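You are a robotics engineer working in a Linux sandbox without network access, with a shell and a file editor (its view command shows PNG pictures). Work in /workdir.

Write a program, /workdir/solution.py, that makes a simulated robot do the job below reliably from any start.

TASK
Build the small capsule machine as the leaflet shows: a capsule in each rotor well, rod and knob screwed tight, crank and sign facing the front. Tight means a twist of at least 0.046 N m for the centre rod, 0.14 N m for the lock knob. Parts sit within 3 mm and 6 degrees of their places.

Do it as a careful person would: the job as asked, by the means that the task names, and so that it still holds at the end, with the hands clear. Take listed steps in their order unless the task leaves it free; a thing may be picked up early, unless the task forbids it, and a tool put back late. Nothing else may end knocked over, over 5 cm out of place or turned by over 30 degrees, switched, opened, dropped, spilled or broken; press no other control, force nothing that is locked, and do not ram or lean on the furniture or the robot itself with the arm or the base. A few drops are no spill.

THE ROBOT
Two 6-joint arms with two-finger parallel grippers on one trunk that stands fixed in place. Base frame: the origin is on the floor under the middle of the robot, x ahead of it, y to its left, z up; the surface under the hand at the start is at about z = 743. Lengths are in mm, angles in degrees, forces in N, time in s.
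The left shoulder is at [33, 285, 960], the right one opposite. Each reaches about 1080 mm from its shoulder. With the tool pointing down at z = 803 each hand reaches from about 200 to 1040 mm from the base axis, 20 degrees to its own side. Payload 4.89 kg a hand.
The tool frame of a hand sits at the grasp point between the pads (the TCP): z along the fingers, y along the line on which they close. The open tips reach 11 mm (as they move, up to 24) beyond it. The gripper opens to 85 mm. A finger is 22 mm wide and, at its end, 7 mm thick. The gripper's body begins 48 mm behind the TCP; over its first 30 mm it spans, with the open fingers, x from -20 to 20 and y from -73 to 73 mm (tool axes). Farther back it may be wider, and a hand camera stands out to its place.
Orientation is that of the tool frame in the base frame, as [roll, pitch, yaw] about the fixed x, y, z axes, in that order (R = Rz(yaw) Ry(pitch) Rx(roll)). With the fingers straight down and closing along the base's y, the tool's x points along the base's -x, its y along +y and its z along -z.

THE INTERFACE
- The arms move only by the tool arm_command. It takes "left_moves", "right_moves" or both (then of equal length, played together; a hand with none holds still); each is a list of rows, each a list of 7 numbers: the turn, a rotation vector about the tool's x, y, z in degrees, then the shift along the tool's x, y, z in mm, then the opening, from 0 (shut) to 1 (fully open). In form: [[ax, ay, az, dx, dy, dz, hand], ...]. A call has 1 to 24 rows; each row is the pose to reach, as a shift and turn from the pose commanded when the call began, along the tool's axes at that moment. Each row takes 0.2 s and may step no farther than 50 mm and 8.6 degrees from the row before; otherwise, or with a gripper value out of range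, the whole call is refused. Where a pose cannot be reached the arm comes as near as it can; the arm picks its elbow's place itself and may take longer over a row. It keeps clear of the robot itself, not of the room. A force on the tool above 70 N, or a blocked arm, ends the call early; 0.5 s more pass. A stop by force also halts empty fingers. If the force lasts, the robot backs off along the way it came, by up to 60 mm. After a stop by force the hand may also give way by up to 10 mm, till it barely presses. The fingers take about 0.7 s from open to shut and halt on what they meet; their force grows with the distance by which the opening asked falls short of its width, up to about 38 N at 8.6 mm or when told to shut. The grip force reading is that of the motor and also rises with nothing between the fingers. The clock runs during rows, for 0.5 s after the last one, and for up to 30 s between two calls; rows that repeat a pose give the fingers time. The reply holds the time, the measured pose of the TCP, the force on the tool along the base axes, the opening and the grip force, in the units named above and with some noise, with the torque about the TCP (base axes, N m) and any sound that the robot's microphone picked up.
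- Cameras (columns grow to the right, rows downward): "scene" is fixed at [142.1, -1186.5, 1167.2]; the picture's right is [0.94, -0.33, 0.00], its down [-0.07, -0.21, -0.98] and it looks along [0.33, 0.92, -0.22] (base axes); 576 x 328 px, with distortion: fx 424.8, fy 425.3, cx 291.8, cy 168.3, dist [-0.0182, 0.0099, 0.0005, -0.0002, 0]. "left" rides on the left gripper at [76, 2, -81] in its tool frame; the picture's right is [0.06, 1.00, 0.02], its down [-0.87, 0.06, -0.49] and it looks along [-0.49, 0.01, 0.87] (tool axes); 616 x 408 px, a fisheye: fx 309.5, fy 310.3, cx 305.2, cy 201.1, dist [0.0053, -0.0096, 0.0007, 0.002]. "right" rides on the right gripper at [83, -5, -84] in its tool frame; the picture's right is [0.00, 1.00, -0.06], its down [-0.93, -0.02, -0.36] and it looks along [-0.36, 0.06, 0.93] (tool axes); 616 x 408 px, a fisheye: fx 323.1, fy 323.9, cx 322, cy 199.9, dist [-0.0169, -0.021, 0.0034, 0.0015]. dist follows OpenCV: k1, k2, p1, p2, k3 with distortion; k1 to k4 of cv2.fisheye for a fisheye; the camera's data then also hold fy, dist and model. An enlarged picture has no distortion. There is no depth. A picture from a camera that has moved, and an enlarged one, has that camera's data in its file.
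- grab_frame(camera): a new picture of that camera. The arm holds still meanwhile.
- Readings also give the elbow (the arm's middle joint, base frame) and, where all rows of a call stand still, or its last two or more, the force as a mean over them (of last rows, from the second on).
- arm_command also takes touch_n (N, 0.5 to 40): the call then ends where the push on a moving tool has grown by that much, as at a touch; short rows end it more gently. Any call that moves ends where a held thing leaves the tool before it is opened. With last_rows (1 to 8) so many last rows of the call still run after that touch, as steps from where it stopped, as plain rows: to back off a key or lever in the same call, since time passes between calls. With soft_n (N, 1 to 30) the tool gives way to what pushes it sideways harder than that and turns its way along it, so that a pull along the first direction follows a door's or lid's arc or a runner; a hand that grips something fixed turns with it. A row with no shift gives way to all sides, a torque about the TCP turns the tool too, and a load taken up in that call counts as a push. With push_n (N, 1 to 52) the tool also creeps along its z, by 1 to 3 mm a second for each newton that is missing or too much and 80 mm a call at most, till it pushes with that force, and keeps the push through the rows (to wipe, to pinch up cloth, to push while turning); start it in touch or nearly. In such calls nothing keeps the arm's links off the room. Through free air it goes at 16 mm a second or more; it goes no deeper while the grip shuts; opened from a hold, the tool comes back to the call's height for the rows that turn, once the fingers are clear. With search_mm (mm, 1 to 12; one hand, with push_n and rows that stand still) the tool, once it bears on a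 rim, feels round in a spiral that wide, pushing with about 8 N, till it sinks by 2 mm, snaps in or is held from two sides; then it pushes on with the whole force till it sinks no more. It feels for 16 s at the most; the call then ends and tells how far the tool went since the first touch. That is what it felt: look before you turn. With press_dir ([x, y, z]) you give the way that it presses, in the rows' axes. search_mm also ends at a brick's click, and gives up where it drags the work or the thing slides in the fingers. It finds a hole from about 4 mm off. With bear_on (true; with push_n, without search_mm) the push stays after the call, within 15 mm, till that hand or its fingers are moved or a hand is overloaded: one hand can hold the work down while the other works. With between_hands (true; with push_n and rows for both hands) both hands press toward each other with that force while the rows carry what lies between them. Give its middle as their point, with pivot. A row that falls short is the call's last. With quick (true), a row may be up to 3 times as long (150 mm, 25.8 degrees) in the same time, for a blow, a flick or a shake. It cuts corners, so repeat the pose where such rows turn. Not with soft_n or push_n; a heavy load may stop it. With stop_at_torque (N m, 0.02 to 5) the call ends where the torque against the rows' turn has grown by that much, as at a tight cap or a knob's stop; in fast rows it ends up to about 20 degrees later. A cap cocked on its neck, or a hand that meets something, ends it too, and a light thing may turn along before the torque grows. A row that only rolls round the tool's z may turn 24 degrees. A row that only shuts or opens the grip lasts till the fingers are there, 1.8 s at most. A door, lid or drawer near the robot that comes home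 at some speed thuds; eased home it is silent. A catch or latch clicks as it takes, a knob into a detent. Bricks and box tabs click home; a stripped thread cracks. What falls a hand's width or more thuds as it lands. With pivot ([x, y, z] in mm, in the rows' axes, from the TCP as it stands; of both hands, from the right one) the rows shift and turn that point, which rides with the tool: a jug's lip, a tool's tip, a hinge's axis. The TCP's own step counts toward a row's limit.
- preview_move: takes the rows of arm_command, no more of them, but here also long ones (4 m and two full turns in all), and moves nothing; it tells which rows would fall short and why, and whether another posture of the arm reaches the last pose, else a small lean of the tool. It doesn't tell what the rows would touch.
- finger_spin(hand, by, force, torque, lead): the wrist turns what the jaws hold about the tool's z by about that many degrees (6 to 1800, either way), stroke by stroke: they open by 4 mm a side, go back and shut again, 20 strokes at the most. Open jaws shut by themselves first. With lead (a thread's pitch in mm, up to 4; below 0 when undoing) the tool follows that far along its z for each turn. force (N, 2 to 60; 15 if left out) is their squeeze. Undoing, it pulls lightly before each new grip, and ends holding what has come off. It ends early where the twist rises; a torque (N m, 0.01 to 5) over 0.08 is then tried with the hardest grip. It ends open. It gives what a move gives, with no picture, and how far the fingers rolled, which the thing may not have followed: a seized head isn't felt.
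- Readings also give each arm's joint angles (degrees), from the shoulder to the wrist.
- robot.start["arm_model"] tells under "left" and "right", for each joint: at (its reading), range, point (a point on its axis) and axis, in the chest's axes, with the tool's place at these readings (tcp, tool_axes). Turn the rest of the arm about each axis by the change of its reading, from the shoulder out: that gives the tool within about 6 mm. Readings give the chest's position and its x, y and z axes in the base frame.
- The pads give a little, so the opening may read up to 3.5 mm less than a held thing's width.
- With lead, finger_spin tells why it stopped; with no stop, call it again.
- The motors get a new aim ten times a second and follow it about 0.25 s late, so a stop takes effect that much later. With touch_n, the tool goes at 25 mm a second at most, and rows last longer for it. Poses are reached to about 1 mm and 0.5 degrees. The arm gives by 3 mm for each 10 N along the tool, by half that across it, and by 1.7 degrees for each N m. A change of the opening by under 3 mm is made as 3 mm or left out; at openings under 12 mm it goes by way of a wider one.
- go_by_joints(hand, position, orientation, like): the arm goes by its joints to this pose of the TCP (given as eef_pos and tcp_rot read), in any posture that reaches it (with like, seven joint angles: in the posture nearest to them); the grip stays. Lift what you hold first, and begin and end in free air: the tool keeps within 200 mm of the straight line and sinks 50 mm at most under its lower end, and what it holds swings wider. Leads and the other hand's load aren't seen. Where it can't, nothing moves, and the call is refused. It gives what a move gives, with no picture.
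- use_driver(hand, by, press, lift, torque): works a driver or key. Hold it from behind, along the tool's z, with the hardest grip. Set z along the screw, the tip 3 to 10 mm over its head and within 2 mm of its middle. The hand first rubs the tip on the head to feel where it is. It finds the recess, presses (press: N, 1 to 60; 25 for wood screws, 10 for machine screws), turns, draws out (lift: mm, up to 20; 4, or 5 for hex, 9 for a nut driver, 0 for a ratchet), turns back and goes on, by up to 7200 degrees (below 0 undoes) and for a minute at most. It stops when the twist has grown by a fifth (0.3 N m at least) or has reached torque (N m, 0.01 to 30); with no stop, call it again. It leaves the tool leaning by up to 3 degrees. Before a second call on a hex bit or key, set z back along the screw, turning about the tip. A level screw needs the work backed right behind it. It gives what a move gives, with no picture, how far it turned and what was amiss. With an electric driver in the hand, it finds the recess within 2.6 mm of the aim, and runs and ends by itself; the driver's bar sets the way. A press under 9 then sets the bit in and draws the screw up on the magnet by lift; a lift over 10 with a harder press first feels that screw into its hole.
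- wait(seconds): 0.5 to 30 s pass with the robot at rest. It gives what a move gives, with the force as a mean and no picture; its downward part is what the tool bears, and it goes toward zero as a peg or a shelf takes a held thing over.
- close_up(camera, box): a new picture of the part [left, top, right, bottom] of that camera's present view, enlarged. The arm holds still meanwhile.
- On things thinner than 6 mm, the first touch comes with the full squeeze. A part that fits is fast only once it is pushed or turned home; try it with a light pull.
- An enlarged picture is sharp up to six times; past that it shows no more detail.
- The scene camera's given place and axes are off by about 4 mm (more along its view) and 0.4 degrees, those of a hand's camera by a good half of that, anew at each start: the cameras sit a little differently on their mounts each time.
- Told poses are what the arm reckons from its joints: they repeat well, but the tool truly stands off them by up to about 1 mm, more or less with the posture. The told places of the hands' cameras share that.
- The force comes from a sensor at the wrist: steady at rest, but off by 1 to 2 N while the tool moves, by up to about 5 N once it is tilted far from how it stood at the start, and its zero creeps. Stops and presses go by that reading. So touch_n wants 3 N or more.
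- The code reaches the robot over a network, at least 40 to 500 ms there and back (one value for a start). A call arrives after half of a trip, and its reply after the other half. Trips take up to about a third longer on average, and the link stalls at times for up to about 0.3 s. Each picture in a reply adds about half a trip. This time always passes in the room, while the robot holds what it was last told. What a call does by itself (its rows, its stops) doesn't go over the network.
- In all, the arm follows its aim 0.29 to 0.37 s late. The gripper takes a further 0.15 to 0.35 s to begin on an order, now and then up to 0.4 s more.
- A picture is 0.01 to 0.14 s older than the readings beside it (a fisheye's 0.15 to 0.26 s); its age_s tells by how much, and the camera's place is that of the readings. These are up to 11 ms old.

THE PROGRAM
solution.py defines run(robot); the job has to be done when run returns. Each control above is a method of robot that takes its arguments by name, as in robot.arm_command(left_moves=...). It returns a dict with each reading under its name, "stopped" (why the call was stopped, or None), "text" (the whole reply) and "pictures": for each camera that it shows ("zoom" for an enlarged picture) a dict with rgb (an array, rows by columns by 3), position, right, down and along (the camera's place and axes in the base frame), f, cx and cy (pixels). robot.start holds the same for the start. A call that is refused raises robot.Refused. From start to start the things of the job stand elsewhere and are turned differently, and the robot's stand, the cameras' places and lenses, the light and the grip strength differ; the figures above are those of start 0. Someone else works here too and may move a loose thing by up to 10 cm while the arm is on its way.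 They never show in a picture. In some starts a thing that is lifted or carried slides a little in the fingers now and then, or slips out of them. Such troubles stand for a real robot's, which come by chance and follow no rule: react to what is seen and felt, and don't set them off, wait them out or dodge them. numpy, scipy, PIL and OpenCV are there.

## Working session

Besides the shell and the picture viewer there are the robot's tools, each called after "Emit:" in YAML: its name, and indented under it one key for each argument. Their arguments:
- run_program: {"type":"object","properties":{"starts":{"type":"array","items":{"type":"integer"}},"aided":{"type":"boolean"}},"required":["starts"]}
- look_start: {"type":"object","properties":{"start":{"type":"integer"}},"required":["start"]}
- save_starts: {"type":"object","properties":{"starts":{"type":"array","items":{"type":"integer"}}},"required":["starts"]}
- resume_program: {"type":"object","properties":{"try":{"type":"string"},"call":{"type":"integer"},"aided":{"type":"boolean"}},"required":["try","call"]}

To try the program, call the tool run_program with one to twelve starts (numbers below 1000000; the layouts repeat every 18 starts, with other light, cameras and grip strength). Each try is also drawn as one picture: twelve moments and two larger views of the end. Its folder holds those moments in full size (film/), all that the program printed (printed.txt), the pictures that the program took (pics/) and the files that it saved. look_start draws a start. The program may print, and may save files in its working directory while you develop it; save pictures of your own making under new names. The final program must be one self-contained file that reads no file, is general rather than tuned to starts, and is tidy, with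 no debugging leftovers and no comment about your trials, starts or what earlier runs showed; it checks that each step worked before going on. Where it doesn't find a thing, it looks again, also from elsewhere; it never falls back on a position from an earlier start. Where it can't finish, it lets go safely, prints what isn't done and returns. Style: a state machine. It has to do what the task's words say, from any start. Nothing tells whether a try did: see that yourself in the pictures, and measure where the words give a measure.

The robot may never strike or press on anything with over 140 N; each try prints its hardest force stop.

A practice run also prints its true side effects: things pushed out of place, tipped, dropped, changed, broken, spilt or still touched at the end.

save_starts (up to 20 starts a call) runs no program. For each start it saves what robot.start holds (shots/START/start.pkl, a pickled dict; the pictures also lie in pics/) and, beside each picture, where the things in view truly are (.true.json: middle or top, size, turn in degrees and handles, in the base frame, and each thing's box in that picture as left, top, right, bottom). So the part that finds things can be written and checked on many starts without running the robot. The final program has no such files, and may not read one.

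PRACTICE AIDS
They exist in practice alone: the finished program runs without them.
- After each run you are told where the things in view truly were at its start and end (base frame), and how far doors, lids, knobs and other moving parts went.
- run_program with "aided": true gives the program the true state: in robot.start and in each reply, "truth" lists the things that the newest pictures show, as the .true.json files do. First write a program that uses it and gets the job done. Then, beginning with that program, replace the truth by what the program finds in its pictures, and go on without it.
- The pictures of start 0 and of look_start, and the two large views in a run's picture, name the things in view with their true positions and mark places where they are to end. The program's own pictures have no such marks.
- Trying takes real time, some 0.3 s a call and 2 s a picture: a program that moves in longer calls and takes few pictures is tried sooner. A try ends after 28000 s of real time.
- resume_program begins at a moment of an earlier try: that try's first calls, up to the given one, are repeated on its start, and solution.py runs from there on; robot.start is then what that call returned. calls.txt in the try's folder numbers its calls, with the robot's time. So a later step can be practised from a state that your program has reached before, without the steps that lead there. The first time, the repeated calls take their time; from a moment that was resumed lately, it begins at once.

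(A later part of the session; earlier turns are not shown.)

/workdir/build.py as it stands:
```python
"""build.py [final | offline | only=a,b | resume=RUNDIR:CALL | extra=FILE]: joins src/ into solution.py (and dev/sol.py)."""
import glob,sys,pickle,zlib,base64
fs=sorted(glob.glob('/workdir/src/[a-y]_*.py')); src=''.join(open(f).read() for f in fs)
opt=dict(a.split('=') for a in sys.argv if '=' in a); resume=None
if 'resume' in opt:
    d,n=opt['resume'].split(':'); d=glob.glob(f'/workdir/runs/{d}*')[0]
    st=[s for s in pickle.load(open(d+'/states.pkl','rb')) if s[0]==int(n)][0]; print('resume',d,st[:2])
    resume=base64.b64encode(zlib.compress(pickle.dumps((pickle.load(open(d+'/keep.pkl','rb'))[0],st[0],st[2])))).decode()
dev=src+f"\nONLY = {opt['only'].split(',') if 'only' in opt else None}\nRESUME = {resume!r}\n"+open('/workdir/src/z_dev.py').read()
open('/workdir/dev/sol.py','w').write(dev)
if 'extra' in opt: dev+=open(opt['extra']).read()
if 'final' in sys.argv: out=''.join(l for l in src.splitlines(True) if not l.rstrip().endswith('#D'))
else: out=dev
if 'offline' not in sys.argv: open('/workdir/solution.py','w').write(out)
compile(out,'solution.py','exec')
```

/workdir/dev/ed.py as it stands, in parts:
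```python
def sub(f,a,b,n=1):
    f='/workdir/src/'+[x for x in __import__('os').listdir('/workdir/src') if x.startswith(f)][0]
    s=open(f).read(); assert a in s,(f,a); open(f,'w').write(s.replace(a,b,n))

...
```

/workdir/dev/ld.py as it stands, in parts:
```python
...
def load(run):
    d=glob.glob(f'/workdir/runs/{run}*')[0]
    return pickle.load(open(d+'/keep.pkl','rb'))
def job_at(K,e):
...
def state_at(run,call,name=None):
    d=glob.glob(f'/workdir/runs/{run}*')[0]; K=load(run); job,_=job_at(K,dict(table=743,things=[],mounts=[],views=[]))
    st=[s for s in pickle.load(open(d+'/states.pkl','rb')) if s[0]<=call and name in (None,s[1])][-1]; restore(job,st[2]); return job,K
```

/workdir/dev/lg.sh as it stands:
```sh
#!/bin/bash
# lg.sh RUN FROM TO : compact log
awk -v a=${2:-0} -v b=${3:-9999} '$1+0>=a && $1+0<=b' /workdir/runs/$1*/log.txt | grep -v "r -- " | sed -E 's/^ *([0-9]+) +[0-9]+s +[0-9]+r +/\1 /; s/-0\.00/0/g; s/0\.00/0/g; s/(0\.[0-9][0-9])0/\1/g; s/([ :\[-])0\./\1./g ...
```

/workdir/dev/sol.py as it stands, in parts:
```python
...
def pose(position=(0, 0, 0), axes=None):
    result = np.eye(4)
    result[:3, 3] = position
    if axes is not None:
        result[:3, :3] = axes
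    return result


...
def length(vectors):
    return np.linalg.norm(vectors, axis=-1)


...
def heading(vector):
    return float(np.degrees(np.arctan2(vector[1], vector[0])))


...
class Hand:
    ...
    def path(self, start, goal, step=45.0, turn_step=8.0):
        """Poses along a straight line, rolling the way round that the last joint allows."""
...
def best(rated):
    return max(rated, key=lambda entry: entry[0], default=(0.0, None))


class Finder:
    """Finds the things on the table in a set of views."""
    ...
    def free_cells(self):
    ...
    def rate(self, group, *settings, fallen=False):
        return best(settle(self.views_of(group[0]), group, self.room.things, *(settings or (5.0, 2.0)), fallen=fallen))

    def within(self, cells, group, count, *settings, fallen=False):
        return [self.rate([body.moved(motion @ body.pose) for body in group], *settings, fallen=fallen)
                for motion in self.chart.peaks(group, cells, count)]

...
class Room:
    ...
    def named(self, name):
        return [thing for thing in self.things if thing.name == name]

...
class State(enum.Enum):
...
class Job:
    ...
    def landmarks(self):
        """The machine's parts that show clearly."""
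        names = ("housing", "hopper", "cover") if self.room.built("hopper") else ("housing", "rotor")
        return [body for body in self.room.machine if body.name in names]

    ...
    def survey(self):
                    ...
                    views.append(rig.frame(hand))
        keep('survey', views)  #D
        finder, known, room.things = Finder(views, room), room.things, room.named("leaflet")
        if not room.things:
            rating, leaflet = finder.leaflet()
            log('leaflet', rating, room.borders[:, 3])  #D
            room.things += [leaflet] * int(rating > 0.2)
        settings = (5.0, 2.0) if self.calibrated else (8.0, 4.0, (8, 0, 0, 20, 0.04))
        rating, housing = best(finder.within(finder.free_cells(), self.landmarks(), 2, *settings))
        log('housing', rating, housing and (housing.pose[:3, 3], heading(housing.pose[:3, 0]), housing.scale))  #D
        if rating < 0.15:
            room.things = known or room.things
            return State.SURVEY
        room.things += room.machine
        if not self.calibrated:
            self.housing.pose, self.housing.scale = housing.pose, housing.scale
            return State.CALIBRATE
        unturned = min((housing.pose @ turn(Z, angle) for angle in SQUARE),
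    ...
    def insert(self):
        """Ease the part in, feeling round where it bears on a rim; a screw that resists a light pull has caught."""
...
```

```bash
cd /workdir && cat src/b_parts.py src/c_arm.py
```

```text
# ---------------------------------------------------------------- the kit
# Sizes are nominal: the kit's common scale is measured. In every part's frame z is up and -y is the front.

@dataclass(frozen=True, eq=False)
class Grasp:
    """The pose of the finger tips in a part's frame, the width between the pads and a cost."""

    tips: np.ndarray
    width: float
    cost: float

    def hold(self, scale):
        """The part's pose in the tool frame."""
        tips = pose(self.tips[:3, 3] * scale, self.tips[:3, :3])
        return shift(z=tip_reach(self.width * scale)) @ inverse(tips)


def pinches(centre, closing, width, depth, leans=(0,), turns=(0,), tilt=0, cost=0.0):
    """Grasps from above on a part that is tilted about its x, leaning about the closing line, repeated round its z."""
    grasps = []
    for lean, sign, angle in itertools.product(leans, (1, -1), turns):
        along, across = -(turn(closing, lean) @ turn(X, -tilt))[:3, 2], sign * closing
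        tips = pose(np.array(centre) + along * depth, np.c_[np.cross(across, along), across, along])
        grasps.append(Grasp(turn(Z, angle) @ tips, width, cost + abs(lean) / 10))
    return grasps


ROUND = range(0, 180, 30)
SQUARE = (0, 90, 180, 270)
DECK = 85.0
WELLS = 31.0 * ring(4)


def bored(diameter, ends, bore):
    return Disc(diameter, ends).minus(Disc(bore, ends))


SHAPES = {
    "housing": Shape(
        Block(116, 116, (DECK, 91)).minus(Block(107.1, 107.1, (DECK, 91))),
        Block(115, 115, (3, DECK)).minus(Block(58.4, (-57.5, -6), (6, 33))),
        Block(14, 14, (DECK, 101.2)), Disc(5.8, (101.2, 112)), Block(66, (-65.6, -57.5), (33, 36)),
        *[Block((28.8 * side, 33 * side), (-65.6, -57.5), (36, 78.5)) for side in (-1, 1)],
        *[Block((23 * side, 28.8 * side), (-65.6, -62.8), (36, 78.5)) for side in (-1, 1)]),
    "plate": Shape(Block(56, (-4, 0), (1.5, 52)), Disc(36, (-8, -4), (0, 0, 30), axis=1),
                   Block(32, (-21.5, -8), (26, 34))),
    "scoop": Shape(Block(56, 68, (0, 24)).minus(Block(50, 62, (3, 24)))),
    "rotor": Shape(Disc(98, (0, 12)).minus(Block(14.6, 14.6, (0, 12)), *[Disc(29.8, (0, 12), at) for at in WELLS]),
                   Disc(26, (12, 30)).minus(Block(14.6, 14.6, (12, 30)))),
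    "rod": Shape(Disc(12, (0, 80.7)).minus(Disc(6.6, (0, 12))), Disc(5.6, (80.7, 92.7))),
    "capsule": Shape(Ball(28, (0, 0, 14))),
    "guard": Shape(bored(47.7, (0, 4), 13), bored(21.9, (4, 20), 13)),
    "hopper": Shape(Block(106.1, 106.1, (0, 85.2)).minus(Block(100.1, 100.1, (0, 85.2))), clear=True),
    "cover": Shape(Block(112.2, 112.2, (6, 10)).minus(Disc(13, (6, 10))), bored(26, (10, 22), 13),
                   Block(99, 99, (0, 6)).minus(Disc(13, (0, 6))),
                   Block(68.2, (36.5, 47.5), (10, 20)).minus(Block(60.8, (40.1, 43.9), (10, 20)))),
    "knob": Shape(Disc(29, (0, 18.5)).minus(Disc(6.6, (0, 10))), Dome(8, (0, 0, 17))),
    "sign": Shape(Block(60, 3.1, (0, 50))),
    "sign holder": Shape(Block(170, 60, (0, 16)).minus(Block((9, 71), 4.5, (4, 16)), Block((-71, -9), 4.5, (4, 16)))),
    "capsule holder": Shape(Block(205, 50, (0, 16))),
    "leaflet": Shape(Block(430, 4, (0, 305))),
}

# How many there are of each loose thing, the easiest to find first.
KIT = {"cover": 1, "rotor": 1, "scoop": 1, "guard": 1, "capsule holder": 1, "sign holder": 1, "capsule": 4, "knob": 1,
       "hopper": 1, "plate": 1, "sign": 1, "rod": 1}


@dataclass(frozen=True)
class Colour:
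    """A range of hues and strengths of View.tint."""

    hue: float
    leeway: float
    least: float
    most: float


TEAL, WHITE, PINK = Colour(178, 25, 35, 200), Colour(0, 180, 0, 14), Colour(20, 35, 30, 200)
COLOURS = {"housing": TEAL, "cover": TEAL, "knob": WHITE, "scoop": Colour(-52, 25, 55, 200),
           "rotor": Colour(-84, 14, 50, 200), "guard": Colour(68, 25, 30, 200), "capsule": Colour(-130, 35, 15, 70)}

# The turns at which a part has much the same outline, and the small shapes and coloured patches that tell them apart.
LOOK_ALIKE = {"housing": SQUARE, "cover": SQUARE, "plate": SQUARE, "scoop": (0, 90), "sign": SQUARE,
              "rod": (0, 180)}
TELLTALES = {"rod": [Shape(Disc(12, (0, 12))), Shape(Disc(5.6, (80.7, 92.7)))], "knob": [Shape(Disc(6.6, (0, 0.5)))]}
PATCHES = {"housing": [(Block((24 * side, 32 * side), (-66, -65.8), (38, 77)), WHITE) for side in (-1, 1)]
           + [(Block((29.5 * side, 32.5 * side), (-65, -59), (78.6, 78.8)), WHITE) for side in (-1, 1)],
           "cover": [(Block(62, (37.5, 46.5), (20.1, 20.3)), WHITE)],
           "sign": [(Block(50, (-1.9, -1.7), (30, 47)), PINK), (Block(50, (-1.9, -1.7), (2, 8)), WHITE),
                    (Block(50, (1.7, 1.9), (5, 45)), WHITE)]}

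# How parts lie on the table, as tilts about their x: the usual one first, and those that look alike in pairs.
EITHER_FACE = (0, 180)
TILTS = {"plate": [(53, 134), (90,), (-90,)], "scoop": [EITHER_FACE], "rotor": [EITHER_FACE], "rod": [(90,), (0,)],
         "guard": [EITHER_FACE, (129,)], "hopper": [(0,), (90,)], "cover": [EITHER_FACE],
         "knob": [EITHER_FACE, (90,)], "sign": [(90, -90), (0,)]}

# The level tops on which a part may land, and the places of parts in their holders.
TOPS = {"capsule holder": 16, "sign holder": 16, "housing": DECK, "rotor": 12, "cover": 10}
HOLDERS = {"capsule": ("capsule holder", [(way * x, 0, 8) for x in (44, 6, -32, -70) for way in (1, -1)]),
           "rod": ("capsule holder", [(-82, 0, 4), (82, 0, 4)]), "sign": ("sign holder", [(-42, 0, 4), (42, 0, 4)])}

ASLANT = (-20, 20)
GRASPS = {
    "housing": pinches((0, 0, 95), X, 14, 6, turns=(0, 90)),
    "plate": [*pinches((0, -4, 43), Y, 8, 6), *pinches((0, -2, 44), X, 56, 7, (0, -15, -30, -53, -75), cost=2),
              *pinches((0, -2, 13), X, 56, 6, (0, -22, -44), tilt=90, cost=6),
              *pinches((0, -17, 30), X, 32, 7, tilt=-90, cost=6),
              *pinches((0, -17, 30), Z, 8, 4, (0, *ASLANT), tilt=-90, cost=9)],
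    "scoop": [*pinches((0, -25, 16), X, 56, 6, (20, 30), (0, 180)), *pinches((0, 0, 16), X, 56, 8, cost=4),
              *pinches((0, 0, 16), Y, 68, 8, (0, *ASLANT), cost=4),
              *pinches((0, 16, 6), X, 56, 5, (0, *ASLANT), (0, 180), tilt=180)],
    "rotor": [*pinches((0, 0, 23), X, 26, 8, turns=ROUND), *pinches((0, 0, 24), X, 26, 6, ASLANT, ROUND),
              *pinches((45, 0, 5), X, 8.5, 4, turns=SQUARE, tilt=180)],
    "rod": [*pinches((0, 0, 64), X, 12, 12, turns=ROUND),
            *[grasp for z in (18, 40, 70) for depth, leans in ((5.5, (0,)), (2, ASLANT), (-2, (-40, 40)))
              for grasp in pinches((0, 0, z), X, 12, depth, leans, tilt=90, cost=z / 5)]],
    "capsule": [*pinches((0, 0, 14), X, 28, 4.5, turns=range(0, 180, 15)),
                *pinches((0, 0, 14), X, 28, 4.5, (*ASLANT, -40, 40), ROUND)],
    "guard": [*pinches((0, 0, 15), X, 22, 6, turns=ROUND), *pinches((0, 0, 15), X, 22, 5, ASLANT, ROUND),
              *pinches((0, 0, 2), X, 47.7, 5, turns=ROUND, tilt=180),
              *pinches((0, 0, 2), X, 47.7, 5, (0, *ASLANT), tilt=129)],
    "hopper": [*pinches((0, 51.55, 73), Y, 3, 13, (0, *ASLANT, -40, 40), SQUARE),
               *pinches((0, 51.55, 12), Y, 3, 13, (-40, 40), SQUARE, tilt=180)],
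    "cover": [*pinches((0, 0, 17), X, 26, 5, turns=ROUND), *pinches((0, 0, 19), X, 26, 3.5, ASLANT, ROUND)],
    "knob": [*pinches((0, 0, 11), X, 29, 7, turns=ROUND), *pinches((0, 0, 12), X, 29, 6, ASLANT, ROUND),
             *pinches((0, 0, 4), X, 29, 4, turns=ROUND, tilt=180),
             *pinches((0, 0, 2), X, 29, 6, (0, *ASLANT), tilt=90)],
    "sign": [*pinches((0, 0, 42), Y, 3, 9, (0, *ASLANT)),
             *[grasp for tilt in (90, -90) for off in (0, 11, -11, 22, -22) for depth in (1.0, 5.0)
               for grasp in pinches((0, 0, 14 + off / 2), X, 60, depth, tilt=tilt, cost=5 - depth + abs(off) / 10)
               + pinches((off * 0.8, 0, 25), Z, 50, depth, tilt=tilt, cost=7 - depth + abs(off) / 10)]],
}


@dataclass(frozen=True)
class Step:
    """One part of the leaflet: its seat on the part under it, and its way there (offsets from the seat)."""

    part: str
    base: str
    seats: tuple
    turns: tuple
    way: tuple
    spare: float = 0.0  # how far short of the way's end the fingers may let go
    torque: float = 0.0  # the least twist that counts as tight, N m


ANY_TURN = tuple(range(0, 360, 15))
STEPS = (
    Step("plate", "housing", ((0, -58.3, 36),), (0,), ((0, -1.5, 65), (0, -1.5, 47), (0, 0, 44), (0, 0, 20)), spare=8),
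    Step("scoop", "housing", ((0, -41.2, 6),), (0, 180), ((0, -86, 5), (0, -56, 1.3), (0, -8, 1.3)), spare=10),
    Step("rotor", "housing", ((0, 0, DECK),), SQUARE, ((0, 0, 38), (0, 0, 22), (0, 0, 0))),
    Step("rod", "housing", ((0, 0, 103),), ANY_TURN, ((0, 0, 22), (0, 0, 15), (0, 0, 5)), torque=0.046),
    *[Step("capsule", "rotor", tuple(WELLS), ANY_TURN, ((0, 0, 40), (0, 0, 20), (0, 0, 4)), spare=4)] * 4,
    Step("guard", "housing", ((0, 0, 115),), ANY_TURN, ((0, 0, 92), (0, 0, 85), (0, 0, 3)), spare=6),
    Step("hopper", "housing", ((0, 0, DECK),), SQUARE, ((0, 0, 125), (0, 0, 16), (0, 0, 9), (0, 0, 0))),
    Step("cover", "hopper", ((0, 0, 79.2),), (0,), ((0, 0, 42), (0, 0, 30), (0, 0, 0))),
    Step("knob", "housing", ((0, 0, 186.5),), ANY_TURN, ((0, 0, 21), (0, 0, 14), (0, 0, 5)), torque=0.14),
    Step("sign", "cover", ((0, 42, 10),), (0,), ((0, 0, 22), (0, 0, 13), (0, 0, 0))),
)


# ---------------------------------------------------------------- the arms

FULL_WIDTH = 85.0
ROLL_LIMIT = 166.0
BEND_RANGE = (-172.0, 140.0)  # of the joint at the end of the forearm
POINTING_DOWN = turn(Y, 180)


def tip_reach(width):
    """How far the finger tips stand beyond the TCP at an opening."""
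    return min(23.8, np.sqrt(57.0 ** 2 - (width / 2 - 5) ** 2) - 32.0)


@functools.lru_cache(maxsize=None)
def hand_shape(width, lens):
    """The gripper with its camera and brackets, in the tool frame."""
    half, tip, (x, y, z) = width / 2, tip_reach(width), lens
    solids = [Block(40, 140, (-95, -48)), Disc(76, (-200, -95)), Block((-58, -30), 40, (-120, -82)),
              Block((x - 14, x + 25), (y - 20, y + 20), (z - 35, z - 1)), Block((36, x), 16, (-125, z - 12))]
    for side in (-1, 1):
        for across, inner, outer, back, front in ((22, half, half + 8, 38, 0), (16, half + 8, half + 14, 38, 5),
                                                  (36, half, half + 34, 58, 38),
                                                  (38, min(half, 9), half / 2 + 54, 76, 58)):
            solids.append(Block(across, (side * inner, side * outer), (tip - back, tip - front)))
    return Shape(*solids)


def beads(a, b, radius):
    count = 2 + int(length(b - a) / 35)
    return np.c_[np.linspace(a, b, count), np.full(count, radius)]


class Hand:
    """One arm: its readings, the pose it was last sent to, its reach and the room it takes up."""

    def __init__(self, name, start, picture):
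        self.name, self.other = name, None
        self.load, self.hold, self.least_width = None, np.eye(4), 0.0
        self.read(start)
        self.rest()
        self.opening = self.width
        self.lens = Lens(picture)
        self.told_mount = inverse(self.pose) @ camera_pose(picture)
        self.mount_error = np.eye(4)

        model, chest = start["arm_model"][name], pose(start["chest position"], np.array(start["chest axes"]).T)
        points, axes = carry(chest, model["point"]), np.array(model["axis"]) @ chest[:3, :3].T
        tool = chest @ pose(model["tcp"], np.array(model["tool_axes"]).T)
        self.base, self.first_joints = points[0], list(model["at"])
        self.hand_length = (tool[:3, 3] - points[5]) @ tool[:3, 2]
        wrist = tool[:3, 3] - self.hand_length * tool[:3, 2]
        self.offset = (wrist - self.base) @ axes[1]
        self.upper, self.fore, self.neck = (length(np.cross(b - a, axes[1])) for a, b in
                                            ((points[1], points[3]), (points[3], points[4]), (points[4], wrist)))

    def read(self, reply):
        axes = Rotation.from_euler("xyz", reply[self.name + "_tcp_rot"], degrees=True).as_matrix()
        self.pose = pose(reply[self.name + "_eef_pos"], axes)
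        self.width = float(np.clip(reply[self.name + "_gripper_width"], 0, FULL_WIDTH))
        self.force = np.array(reply[self.name + "_ft_force"])
        self.torque = np.array(reply[self.name + "_ft_torque"])
        if self.load is not None:
            self.load.pose = self.pose @ self.hold

    def take(self, load, hold):
        self.load, self.hold, self.least_width = load, hold, max(1.0, self.width - 3.5)

    def rest(self):
        """The robot has chosen the commanded pose itself: it is about where the tool stands."""
        self.aim, self.arrivals = self.pose, 1

    def arrive(self, goal):
        """The joints stop a little off their aim, now this way and now that: the mean tells the aim."""
        self.arrivals = 1 if apart(goal, self.pose)[0] > 1.5 else min(self.arrivals + 1, 6)
        self.aim = blend(goal, self.pose, 1 / self.arrivals) if length(self.force) < 8 else goal

    @property
    def mount(self):
        return self.told_mount @ self.mount_error

    def body(self, tool=None, width=None):
        shape = hand_shape(round(self.width if width is None else width), tuple(np.round(self.told_mount[:3, 3])))
        return Body(shape, self.pose if tool is None else tool)

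    def wrist_axes(self, tool):
        """The wrist's centre, the normal of the arm's plane and the way from the forearm's end to the wrist."""
        wrist = tool[:3, 3] - self.hand_length * tool[:3, 2]
        out = wrist - self.base
        angle = np.arctan2(out[1], out[0]) - np.arcsin(np.clip(self.offset / length(out[:2]), -1, 1))
        normal = np.array([-np.sin(angle), np.cos(angle), 0.0])
        return wrist, normal, unit(np.cross(tool[:3, 2], normal))

    def roll(self, tool):
        """The last joint's angle: zero with the camera under the forearm."""
        back = -self.wrist_axes(tool)[2]
        return -heading((back @ tool[:3, 0], back @ tool[:3, 1]))

    def rolled(self, tool, roll):
        return tool @ turn(Z, roll - self.roll(tool))

    def stretch(self, tool):
        wrist, _, neck = self.wrist_axes(tool)
        return length(wrist - self.neck * neck - self.base) / (self.upper + self.fore)

    def forearm(self, tool):
        """The elbow and the forearm's other end."""
        wrist, normal, neck = self.wrist_axes(tool)
        end = wrist - self.neck * neck - self.offset * normal
        span, along = length(end - self.base), unit(end - self.base)
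        reach = (span ** 2 + self.upper ** 2 - self.fore ** 2) / (2 * span)
        return self.base + along * reach + np.cross(along, normal) * np.sqrt(max(self.upper ** 2 - reach ** 2, 0)), end

    def bends(self, tool, reserve=0.0):
        """Whether the joint at the end of the forearm is within its range."""
        (_, normal, neck), (elbow, end) = self.wrist_axes(tool), self.forearm(tool)
        bend = heading(((end - elbow) @ neck, np.cross(end - elbow, neck) @ normal))
        return BEND_RANGE[0] + reserve < bend < BEND_RANGE[1]

    def reaches(self, tool, reserve=0.0):
        wrist, normal, _ = self.wrist_axes(tool)
        return (0.255 + 0.003 * reserve < self.stretch(tool) < 0.985 - 0.001 * reserve
                and length((wrist - self.base)[:2]) > 225 + 3 * reserve and abs(tool[:3, 2] @ normal) < 0.9
                and abs(self.roll(tool)) < ROLL_LIMIT - reserve and self.bends(tool, reserve))

    def links(self, tool=None):
        """Balls (x, y, z, radius) that cover the upper arm, the forearm and the wrist."""
        tool = self.pose if tool is None else tool
        (wrist, normal, neck), (elbow, end) = self.wrist_axes(tool), self.forearm(tool)
        knuckle, side = wrist - self.neck * neck, self.offset * normal
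        return (beads(self.base + side, elbow + side, 68), beads(elbow, end, 52),
                np.vstack([beads(end - 0.1 * side, knuckle, 50), beads(knuckle - 15 * neck, wrist, 48),
                           beads(wrist - 20 * tool[:3, 2], wrist + 50 * tool[:3, 2], 46)]))

    def looking(self, target, distance, azimuth, dip):
        """The tool pose at which the camera looks at the target along an azimuth, dipping below the level."""
        slant = np.degrees(np.arctan2(-self.mount[0, 2], self.mount[2, 2]))
        tool = turn(Z, azimuth) @ turn(Y, dip + slant - 90) @ POINTING_DOWN
        camera = tool @ self.mount
        return pose(target - distance * camera[:3, 2] - camera[:3, 3]) @ tool

    def path(self, start, goal, step=45.0, turn_step=8.0):
        """Poses along a straight line, rolling the way round that the last joint allows."""
        tilt = np.cross(start[:3, 2], goal[:3, 2])
        angle = np.degrees(np.arctan2(length(tilt), start[:3, 2] @ goal[:3, 2]))
        rolls = self.roll(start), self.roll(goal)
        count = 1
        while True:
            poses = [self.rolled(pose(start[:3, 3] + share * (goal[:3, 3] - start[:3, 3]),
                                      (turn(unit(tilt), share * angle) @ start)[:3, :3]),
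                                 rolls[0] + share * (rolls[1] - rolls[0]))
                     for share in np.arange(1, count + 1) / count]
            worst = np.max([apart(a, b) for a, b in zip([start] + poses, poses)] / np.array([step, turn_step]))
            worst = max(worst, abs(rolls[1] - rolls[0]) / count / 90)
            if worst <= 1 or count > 200:
                return poses
            count = int(np.ceil(count * worst))


class Trouble(Exception):
    """A step cannot go on as planned."""


class Rig:
    """The robot's controls, in terms of poses in the base frame."""

    def __init__(self, robot):
        self.robot = robot
        self.hands = [Hand(name, robot.start, robot.start["pictures"][name]) for name in HANDS]
        self.hands[1].other, self.hands[0].other = self.hands

    def call(self, control, **arguments):
        try:
            reply = getattr(self.robot, control)(**arguments)
        except self.robot.Refused as refusal:
            raise Trouble(f"{control} was refused: {refusal}") from refusal
        for hand in self.hands:
            if hand.name + "_eef_pos" in reply:
                hand.read(reply)
        return reply

    def follow(self, hand, poses, **options):
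        """Play the poses as rows; the result is why the robot stopped early, or None."""
        for first in range(0, len(poses), 24):
            steps = [inverse(hand.aim) @ goal for goal in poses[first:first + 24]]
            rows = [[*map(float, (*rotation_vector(s), *s[:3, 3], hand.opening / FULL_WIDTH))] for s in steps]
            reply = self.call("arm_command", **{hand.name + "_moves": rows}, **options)
            if hand.load is not None and hand.width < hand.least_width:
                lost, hand.load = hand.load, None
                hand.rest()
                raise Trouble(f"the {lost.name} slipped out of the fingers")
            if reply["stopped"] or "push_n" in options:
                hand.rest()
                return reply["stopped"]
            hand.aim = hand.aim @ steps[-1]
        hand.arrive(poses[-1])
        return None

    def slide(self, hand, *goals, step=40.0, settle=2, **options):
        starts = (hand.aim, *goals)
        poses = [p for a, b in zip(starts, goals) for p in hand.path(a, b, step)]
        return self.follow(hand, poses + [goals[-1]] * settle, **options)

    def feel(self, hand, *goals, step=4.0, force=4.0):
        """Move slowly, and stop at a touch."""
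        return self.slide(hand, *goals, step=step, settle=1, touch_n=force)

    def swing(self, hand, goal):
        """Go by the joints, into a posture like the one that the arm had at first."""
        angles = Rotation.from_matrix(goal[:3, :3]).as_euler("xyz", degrees=True)
        self.call("go_by_joints", hand=hand.name, position=goal[:3, 3].tolist(), orientation=angles.tolist(),
                  like=hand.first_joints)
        hand.rest()

    def set_jaws(self, hand, width):
        hand.opening = float(np.clip(width, 0, FULL_WIDTH))
        self.follow(hand, [hand.aim])

    def frame(self, hand):
        picture = self.call("grab_frame", camera=hand.name)["pictures"][hand.name]
        return View(picture, hand, self.hands)

    def close_up(self, hand, centre, radius):
        """An enlarged picture of a ball of space."""
        whole = hand.lens
        local = carry(inverse(hand.pose @ hand.mount), centre)
        half = float(np.clip(whole.f[0] * np.arctan2(radius, length(local)), whole.size[0] / 12, 200))
        u, v = np.clip(whole.pixels(local), half, whole.size - half)
        box = [int(u - half), int(v - half), int(u + half), int(v + half)]
        return View(self.call("close_up", camera=hand.name, box=box)["pictures"]["zoom"], hand, self.hands)
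```

```bash
cd /workdir && dev/lg.sh 043 0 9999 220 | head -60; ls runs/043_start145; tail -25 runs/043_start145/calls.txt | cut -c1-120
```

```text
280 housing .084 ([676.74 -189.95 739.46] 14.1 .987)
296 housing .058 ([680.72 -199.79 737.97] -65.2 .987)
312 housing .075 ([705.70 -181.36 741.00] 23.7 .987)
328 housing .077 ([677.69 -187.59 739.72] -78.8 .987)
344 housing .066 ([678.34 -193.26 739.14] -73.7 .987)
360 housing .077 ([704.37 -182.00 740.11] -154.2 .987)
376 housing .078 ([677.78 -186.64 739.26] -78.3 .987)
392 housing .059 ([677.68 -193.15 739.00] 16.7 .987)
408 housing .078 ([708.96 -181.93 738.60] 21.5 .987)
410 end; left to do: (cover) cpu 60.2
calls.txt
film
film.png
keep.pkl
log.txt
pics
printed.txt
solution.py
states.pkl
386 950.1 s grab_frame
387 952.9 s arm_command
388 953.1 s grab_frame
389 955.7 s arm_command
390 955.9 s grab_frame
391 958.5 s arm_command
392 958.7 s grab_frame
393 968.3 s arm_command
394 968.5 s grab_frame
395 971.7 s arm_command
396 971.9 s grab_frame
397 974.5 s arm_command
398 974.7 s grab_frame
399 977.3 s arm_command
400 977.5 s grab_frame
401 980.4 s arm_command
402 980.7 s grab_frame
403 983.5 s arm_command
404 983.6 s grab_frame
405 986.3 s arm_command
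406 986.5 s grab_frame
407 989.1 s arm_command
408 989.3 s grab_frame
409 998.6 s arm_command
410 1001.5 s arm_command
```

```bash
cd /workdir && export OMP_NUM_THREADS=1 && python3 build.py offline && cat > dev/t37.py <<'EOF'
from ld import *
import sys,os,time
d=sys.argv[1]
K=load(d); n=0
for e in K[1:]:
    if e['tag']!='survey' or not any(t[0]=='housing' for t in e['things']): continue
    n+=1
    if n>3: break
    job,_=state_at(d,e['call']-1,'SURVEY'); borders=job.room.borders
    job,views=job_at(K,e); room=job.room; room.borders=borders; lm=job.landmarks(); room.things=room.named('leaflet'); f=Finder(views,room)
    t=time.time()
    near=length((f.chart.cells-job.housing.pose[:3,3])[...,:2])<120
    r0=f.rate(lm); t1=time.time()
    r=f.within(f.free_cells()&near,lm,2); t2=time.time()
    r2=f.within(f.free_cells(),lm,6)
    show=lambda rs:[(round(float(m),2),b.pose[:2,3].round(),round(heading(b.pose[:3,0]))) for m,b in rs]
    print(e['call'],show([r0]),show(r),show(r2),round(t1-t,1),round(t2-t1,1),flush=True)
EOF
cd dev && python3 t37.py 043
```

```text
280 [(0.32, array([582.,  37.]), -139)] [(0.32, array([582.,  37.]), -139), (0.11, array([551.,  10.]), -139)] [(0.07, array([ 690., -183.]), 21), (0.08, array([ 677., -186.]), -79), (0.07, array([ 688., -194.]), 114), (0.08, array([ 674., -197.]), 14), (0.32, array([582.,  37.]), -139), (0.06, array([ 674., -169.]), -80)] 2.9 5.5
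296 [(0.31, array([582.,  37.]), -139)] [(0.31, array([582.,  37.]), -139), (0.11, array([552.,  12.]), -140)] [(0.06, array([ 692., -193.]), -153), (0.06, array([ 681., -200.]), 115), (0.06, array([ 676., -165.]), -80), (0.31, array([582.,  37.]), -139), (0.04, array([ 685., -165.]), -70), (0.05, array([ 696., -202.]), -155)] 2.7 5.1
312 [(0.39, array([582.,  36.]), -139)] [(0.39, array([582.,  36.]), -139), (0.09, array([607.,   9.]), -138)] [(0.07, array([ 706., -181.]), 24), (0.07, array([ 686., -193.]), 20), (0.07, array([ 689., -205.]), -167), (0.39, array([582.,  36.]), -139), (0.07, array([ 715., -201.]), -66), (0.06, array([ 687., -211.]), -169)] 2.8 5.5
```

```bash
cd /workdir && cat dev/ed.py && python3 - <<'EOF'
import sys; sys.path.insert(0,'dev')
from ed import *
sub('g', '''        rating, housing = best(finder.within(finder.free_cells(), self.landmarks(), 2, *settings))
''', '''        rated = finder.within(finder.free_cells(), self.landmarks(), 2 * self.visits[State.SURVEY], *settings)
        rating, housing = best(rated + [finder.rate(self.landmarks())] if self.calibrated else rated)
''')
EOF
python3 - <<'EOF'
import pickle
print([(s[0],s[1]) for s in pickle.load(open('/workdir/runs/043_start145/states.pkl','rb'))])
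EOF
sed -n 255,285p runs/043_start145/calls.txt | cut -c1-80 | tr '\n' ';'
```

```text
def sub(f,a,b,n=1):
    f='/workdir/src/'+[x for x in __import__('os').listdir('/workdir/src') if x.startswith(f)][0]
    s=open(f).read(); assert a in s,(f,a); open(f,'w').write(s.replace(a,b,n))

def between(f,a,b,new):
    import os
    p='/workdir/src/'+[x for x in os.listdir('/workdir/src') if x.startswith(f)][0]; s=open(p).read(); i=s.index(a); j=s.index(b,i) if b else len(s); open(p,'w').write(s[:i]+new+s[j:])
[(264, 'SURVEY'), (280, 'SURVEY'), (296, 'SURVEY'), (312, 'SURVEY'), (328, 'SURVEY'), (344, 'SURVEY'), (360, 'SURVEY'), (376, 'SURVEY'), (392, 'SURVEY'), (408, 'SURVEY')]
255 703.7 s arm_command;256 707.8 s arm_command;257 708.0 s close_up;258 709.5 s arm_command;259 712.7 s arm_command;260 714.4 s arm_command;261 716.1 s arm_command;262 721.8 s arm_command;263 723.1 s wait;264 724.3 s wait;265 729.3 s arm_command;266 729.5 s grab_frame;267 733.7 s arm_command;268 733.9 s grab_frame;269 736.5 s arm_command;270 736.7 s grab_frame;271 739.3 s arm_command;272 739.5 s grab_frame;273 742.3 s arm_command;274 742.5 s grab_frame;275 745.3 s arm_command;276 745.5 s grab_frame;277 748.2 s arm_command;278 748.4 s grab_frame;279 751.0 s arm_command;280 751.2 s grab_frame;281 760.7 s arm_command;282 761.0 s grab_frame;283 763.6 s arm_command;284 763.9 s grab_frame;285 766.5 s arm_command;
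```

```bash
cd /workdir && grep -n "finder.rate(self.landmarks" src/g_job.py && python3 build.py resume=043_start145:280 only=cover
```

```text
274:        rating, housing = best(rated + [finder.rate(self.landmarks())] if self.calibrated else rated)
resume /workdir/runs/043_start145 (280, 'SURVEY')
```

Emit:
resume_program:
  try: "043_start145"
  call: 280
  aided: true

```text
start 145: the program ran to its end; ended at 1276 s after 147 calls; force stops 0; side effects: none; picture: runs/044_start145/film.png
truly, at the start (base frame, mm): machine housing middle [560.0, 70.0, 795.0], turned 131.0 degrees; prize scoop middle [467.0, -95.0, 751.0], turned -166.0 degrees; coin plate middle [759.0, -243.0, 748.0], turned 141.0 degrees; capsule rotor middle [415.0, 230.0, 754.0], turned -99.0 degrees; mini capsule middle [647.0, 405.0, 753.0], turned 62.0 degrees; mini capsule middle [578.0, 321.0, 761.0], turned 93.0 degrees; mini capsule middle [579.0, 284.0, 761.0], turned -137.0 degrees; mini capsule middle [579.0, 246.0, 761.0], turned 174.0 degrees; rotor guard middle [706.0, 184.0, 749.0], turned 43.0 degrees; capsule hopper middle [781.0, 3.0, 781.0], turned -176.0 degrees; hopper cover middle [837.0, -128.0, 750.0], turned 105.0 degrees; header sign middle [597.0, -250.0, 768.0], turned 101.0 degrees; centre rod middle [580.0, 209.0, 789.0], turned 73.0 degrees; lock knob middle [507.0, 458.0, 750.0], turned -77.0 degrees; slotted holder middle [589.0, -209.0, 747.0], turned -79.0 degrees; capsule holder middle [578.0, 290.0, 747.0], turned -89.0 degrees
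truly, at the end (base frame, mm): machine housing middle [580.0, 40.0, 795.0], turned -139.0 degrees; prize scoop middle [556.0, 69.0, 756.0], turned -139.0 degrees; coin plate middle [538.0, 89.0, 800.0], turned -139.0 degrees; capsule rotor middle [583.0, 37.0, 838.0], turned -139.0 degrees; mini capsule middle [560.0, 17.0, 837.0], turned 96.0 degrees; mini capsule middle [563.0, 60.0, 837.0], turned 44.0 degrees; mini capsule middle [606.0, 57.0, 837.0], turned -162.0 degrees; mini capsule middle [602.0, 14.0, 837.0], turned 164.0 degrees; rotor guard middle [583.0, 37.0, 862.0], turned 33.0 degrees; capsule hopper middle [583.0, 37.0, 865.0], turned -139.0 degrees; hopper cover middle [583.0, 37.0, 911.0], turned -138.0 degrees; header sign middle [597.0, -250.0, 768.0], turned 101.0 degrees; centre rod middle [583.0, 37.0, 887.0], turned 38.0 degrees; lock knob middle [507.0, 458.0, 750.0], turned -77.0 degrees; capsule holder middle [579.0, 290.0, 747.0], turned -89.0 degrees; slotted holder middle [589.0, -209.0, 747.0], turned -79.0 degrees
The machine is built.
```

```bash
cd /workdir && dev/lg.sh 044 0 9999 200 | grep -v "^[0-9]* find \(capsule holder\|sign holder\|knob\|sign\)" | head -70
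```

```text
296 housing .321 ([582.05 36.53 738.90] -139.3 .987)
302 find cover ((0.36 -180 1) (0.21 180 1) (0.20 180 1) (0.19 -180 1))
302 things leaflet:805,400,151/-71 capsule_holder:578,289,8/91 sign_holder:589,-210,8/-79 knob:507,458,9/5 sign:596,-250,29/101 cover:711,-184,11/24
302 shove left [634.32 -208.83 764.19] [713.18 -182.94 764.19] [0 0 -1.00]
325 housing .394 ([582.45 36.45 739.07] -139.4 .987)
331 find cover ((0.37 180 0) (0.20 180 0) (0.18 180 0) (0.04 0 84))
331 things leaflet:805,400,151/-71 capsule_holder:578,289,8/91 sign_holder:589,-210,8/-79 knob:507,458,10/10 sign:597,-251,30/101 cover:777,-167,11/-72
331 shove right [753.42 -95.48 764.19] [768.32 -141.11 764.19] [0 0 -1.00]
352 housing .30 ([582.20 36.61 739.19] -139.3 .987)
358 find cover ((0.37 -180 0) (0.20 -180 0) (0.19 -180 1) (0.09 180 0))
358 things leaflet:805,400,151/-71 capsule_holder:578,289,8/91 sign_holder:589,-210,8/-79 knob:507,458,10/19 sign:596,-251,29/101 cover:789,-204,11/18
362 flip right -3.6 [.95 .31 0]
365 edge 9.9 [3.20 1.30 -.20]
370 deeper 9.9 [1.30 .20 0]
393 housing .309 ([582.06 36.86 739.00] -139.4 .987)
399 find cover ((0.75 0 0) (0.35 0 1) (0.17 0 -1) (0.10 0 -1))
399 things leaflet:805,400,151/-71 capsule_holder:578,289,8/91 sign_holder:589,-210,8/-79 knob:507,458,10/17 sign:596,-250,30/101 cover:802,-201,11/-161
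399 plan cover right seat 00 35.7 [0 0 0]
404 hover (0.783 .219 .186 .177 .17 .175 .176 .175) .869 [-.19 .04 -.79 0 0 -.02]
407 grip 24.5 25.7 [-.03 -.34 .14] [1.40 -.50 -1.10]
412 machine (0.87 .876) [-.14 .04 -.88 .07] [-1.14 .62 .39]
412 in hand .675 [.16 -.19 .50 .15 .05 .02]
415 machine (0.868 .795) [.10 -.25 -1.41 .04] [-.82 .67 -.32]
415 in hand .692 [-.21 .25 -.75 -.16 0 .02]
416 > arm_command (stopped in row 13 (right hand): touch)
416 insert 5.8 [-1.01 -.14 5.82] [.70 -.40 .30]
417 pushed 5.5 [-1.12 -.20 5.52 .02 .48 -.17] [-1.40 -1.70 5.40]
418 > arm_command (the right tool went since the first touch: [.2, -1.0, -5.4] stopped in row 2 (right hand): it sank and bears again, or is held from two sides; the commanded pose is now the measured
418 search .217 [0 1.05 .22 .12 -.32 1.13] [.80 -.20 .20]
422 machine (0.871 .87) [-.29 .14 -.39 .29] [-.31 .54 .49]
422 SEATED cover .875 .749 [-.05 .45 -.23 -.07 -.13 .68]
425 machine (0.841) [.10 -.46 .25 -.44] [0 0 0]
425 SEATED scoop .931 .516 [-1.58 .39 -2.18 0 0 0]
427 end; left to do: () cpu 288.1
```

View /workdir/runs/044_start145/film.png

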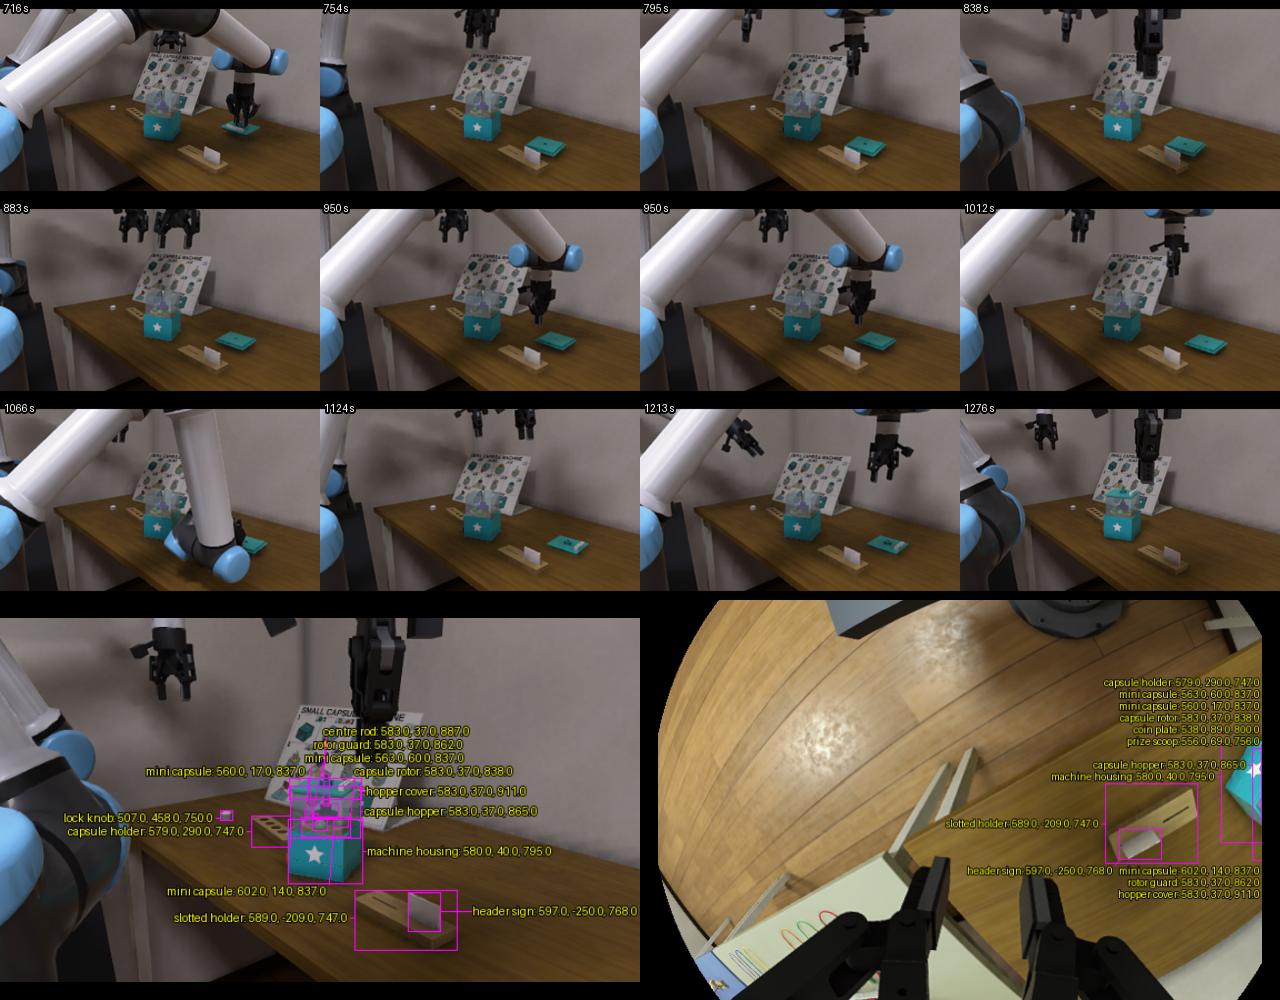

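```bash
cd /workdir && python3 build.py final && python3 dev/lint.py; cp solution.py /tmp/final_v2.py; cp -r src /tmp/src_v044; wc -l solution.py
```

```text
unused arg outline eye 129
2437 solution.py
```

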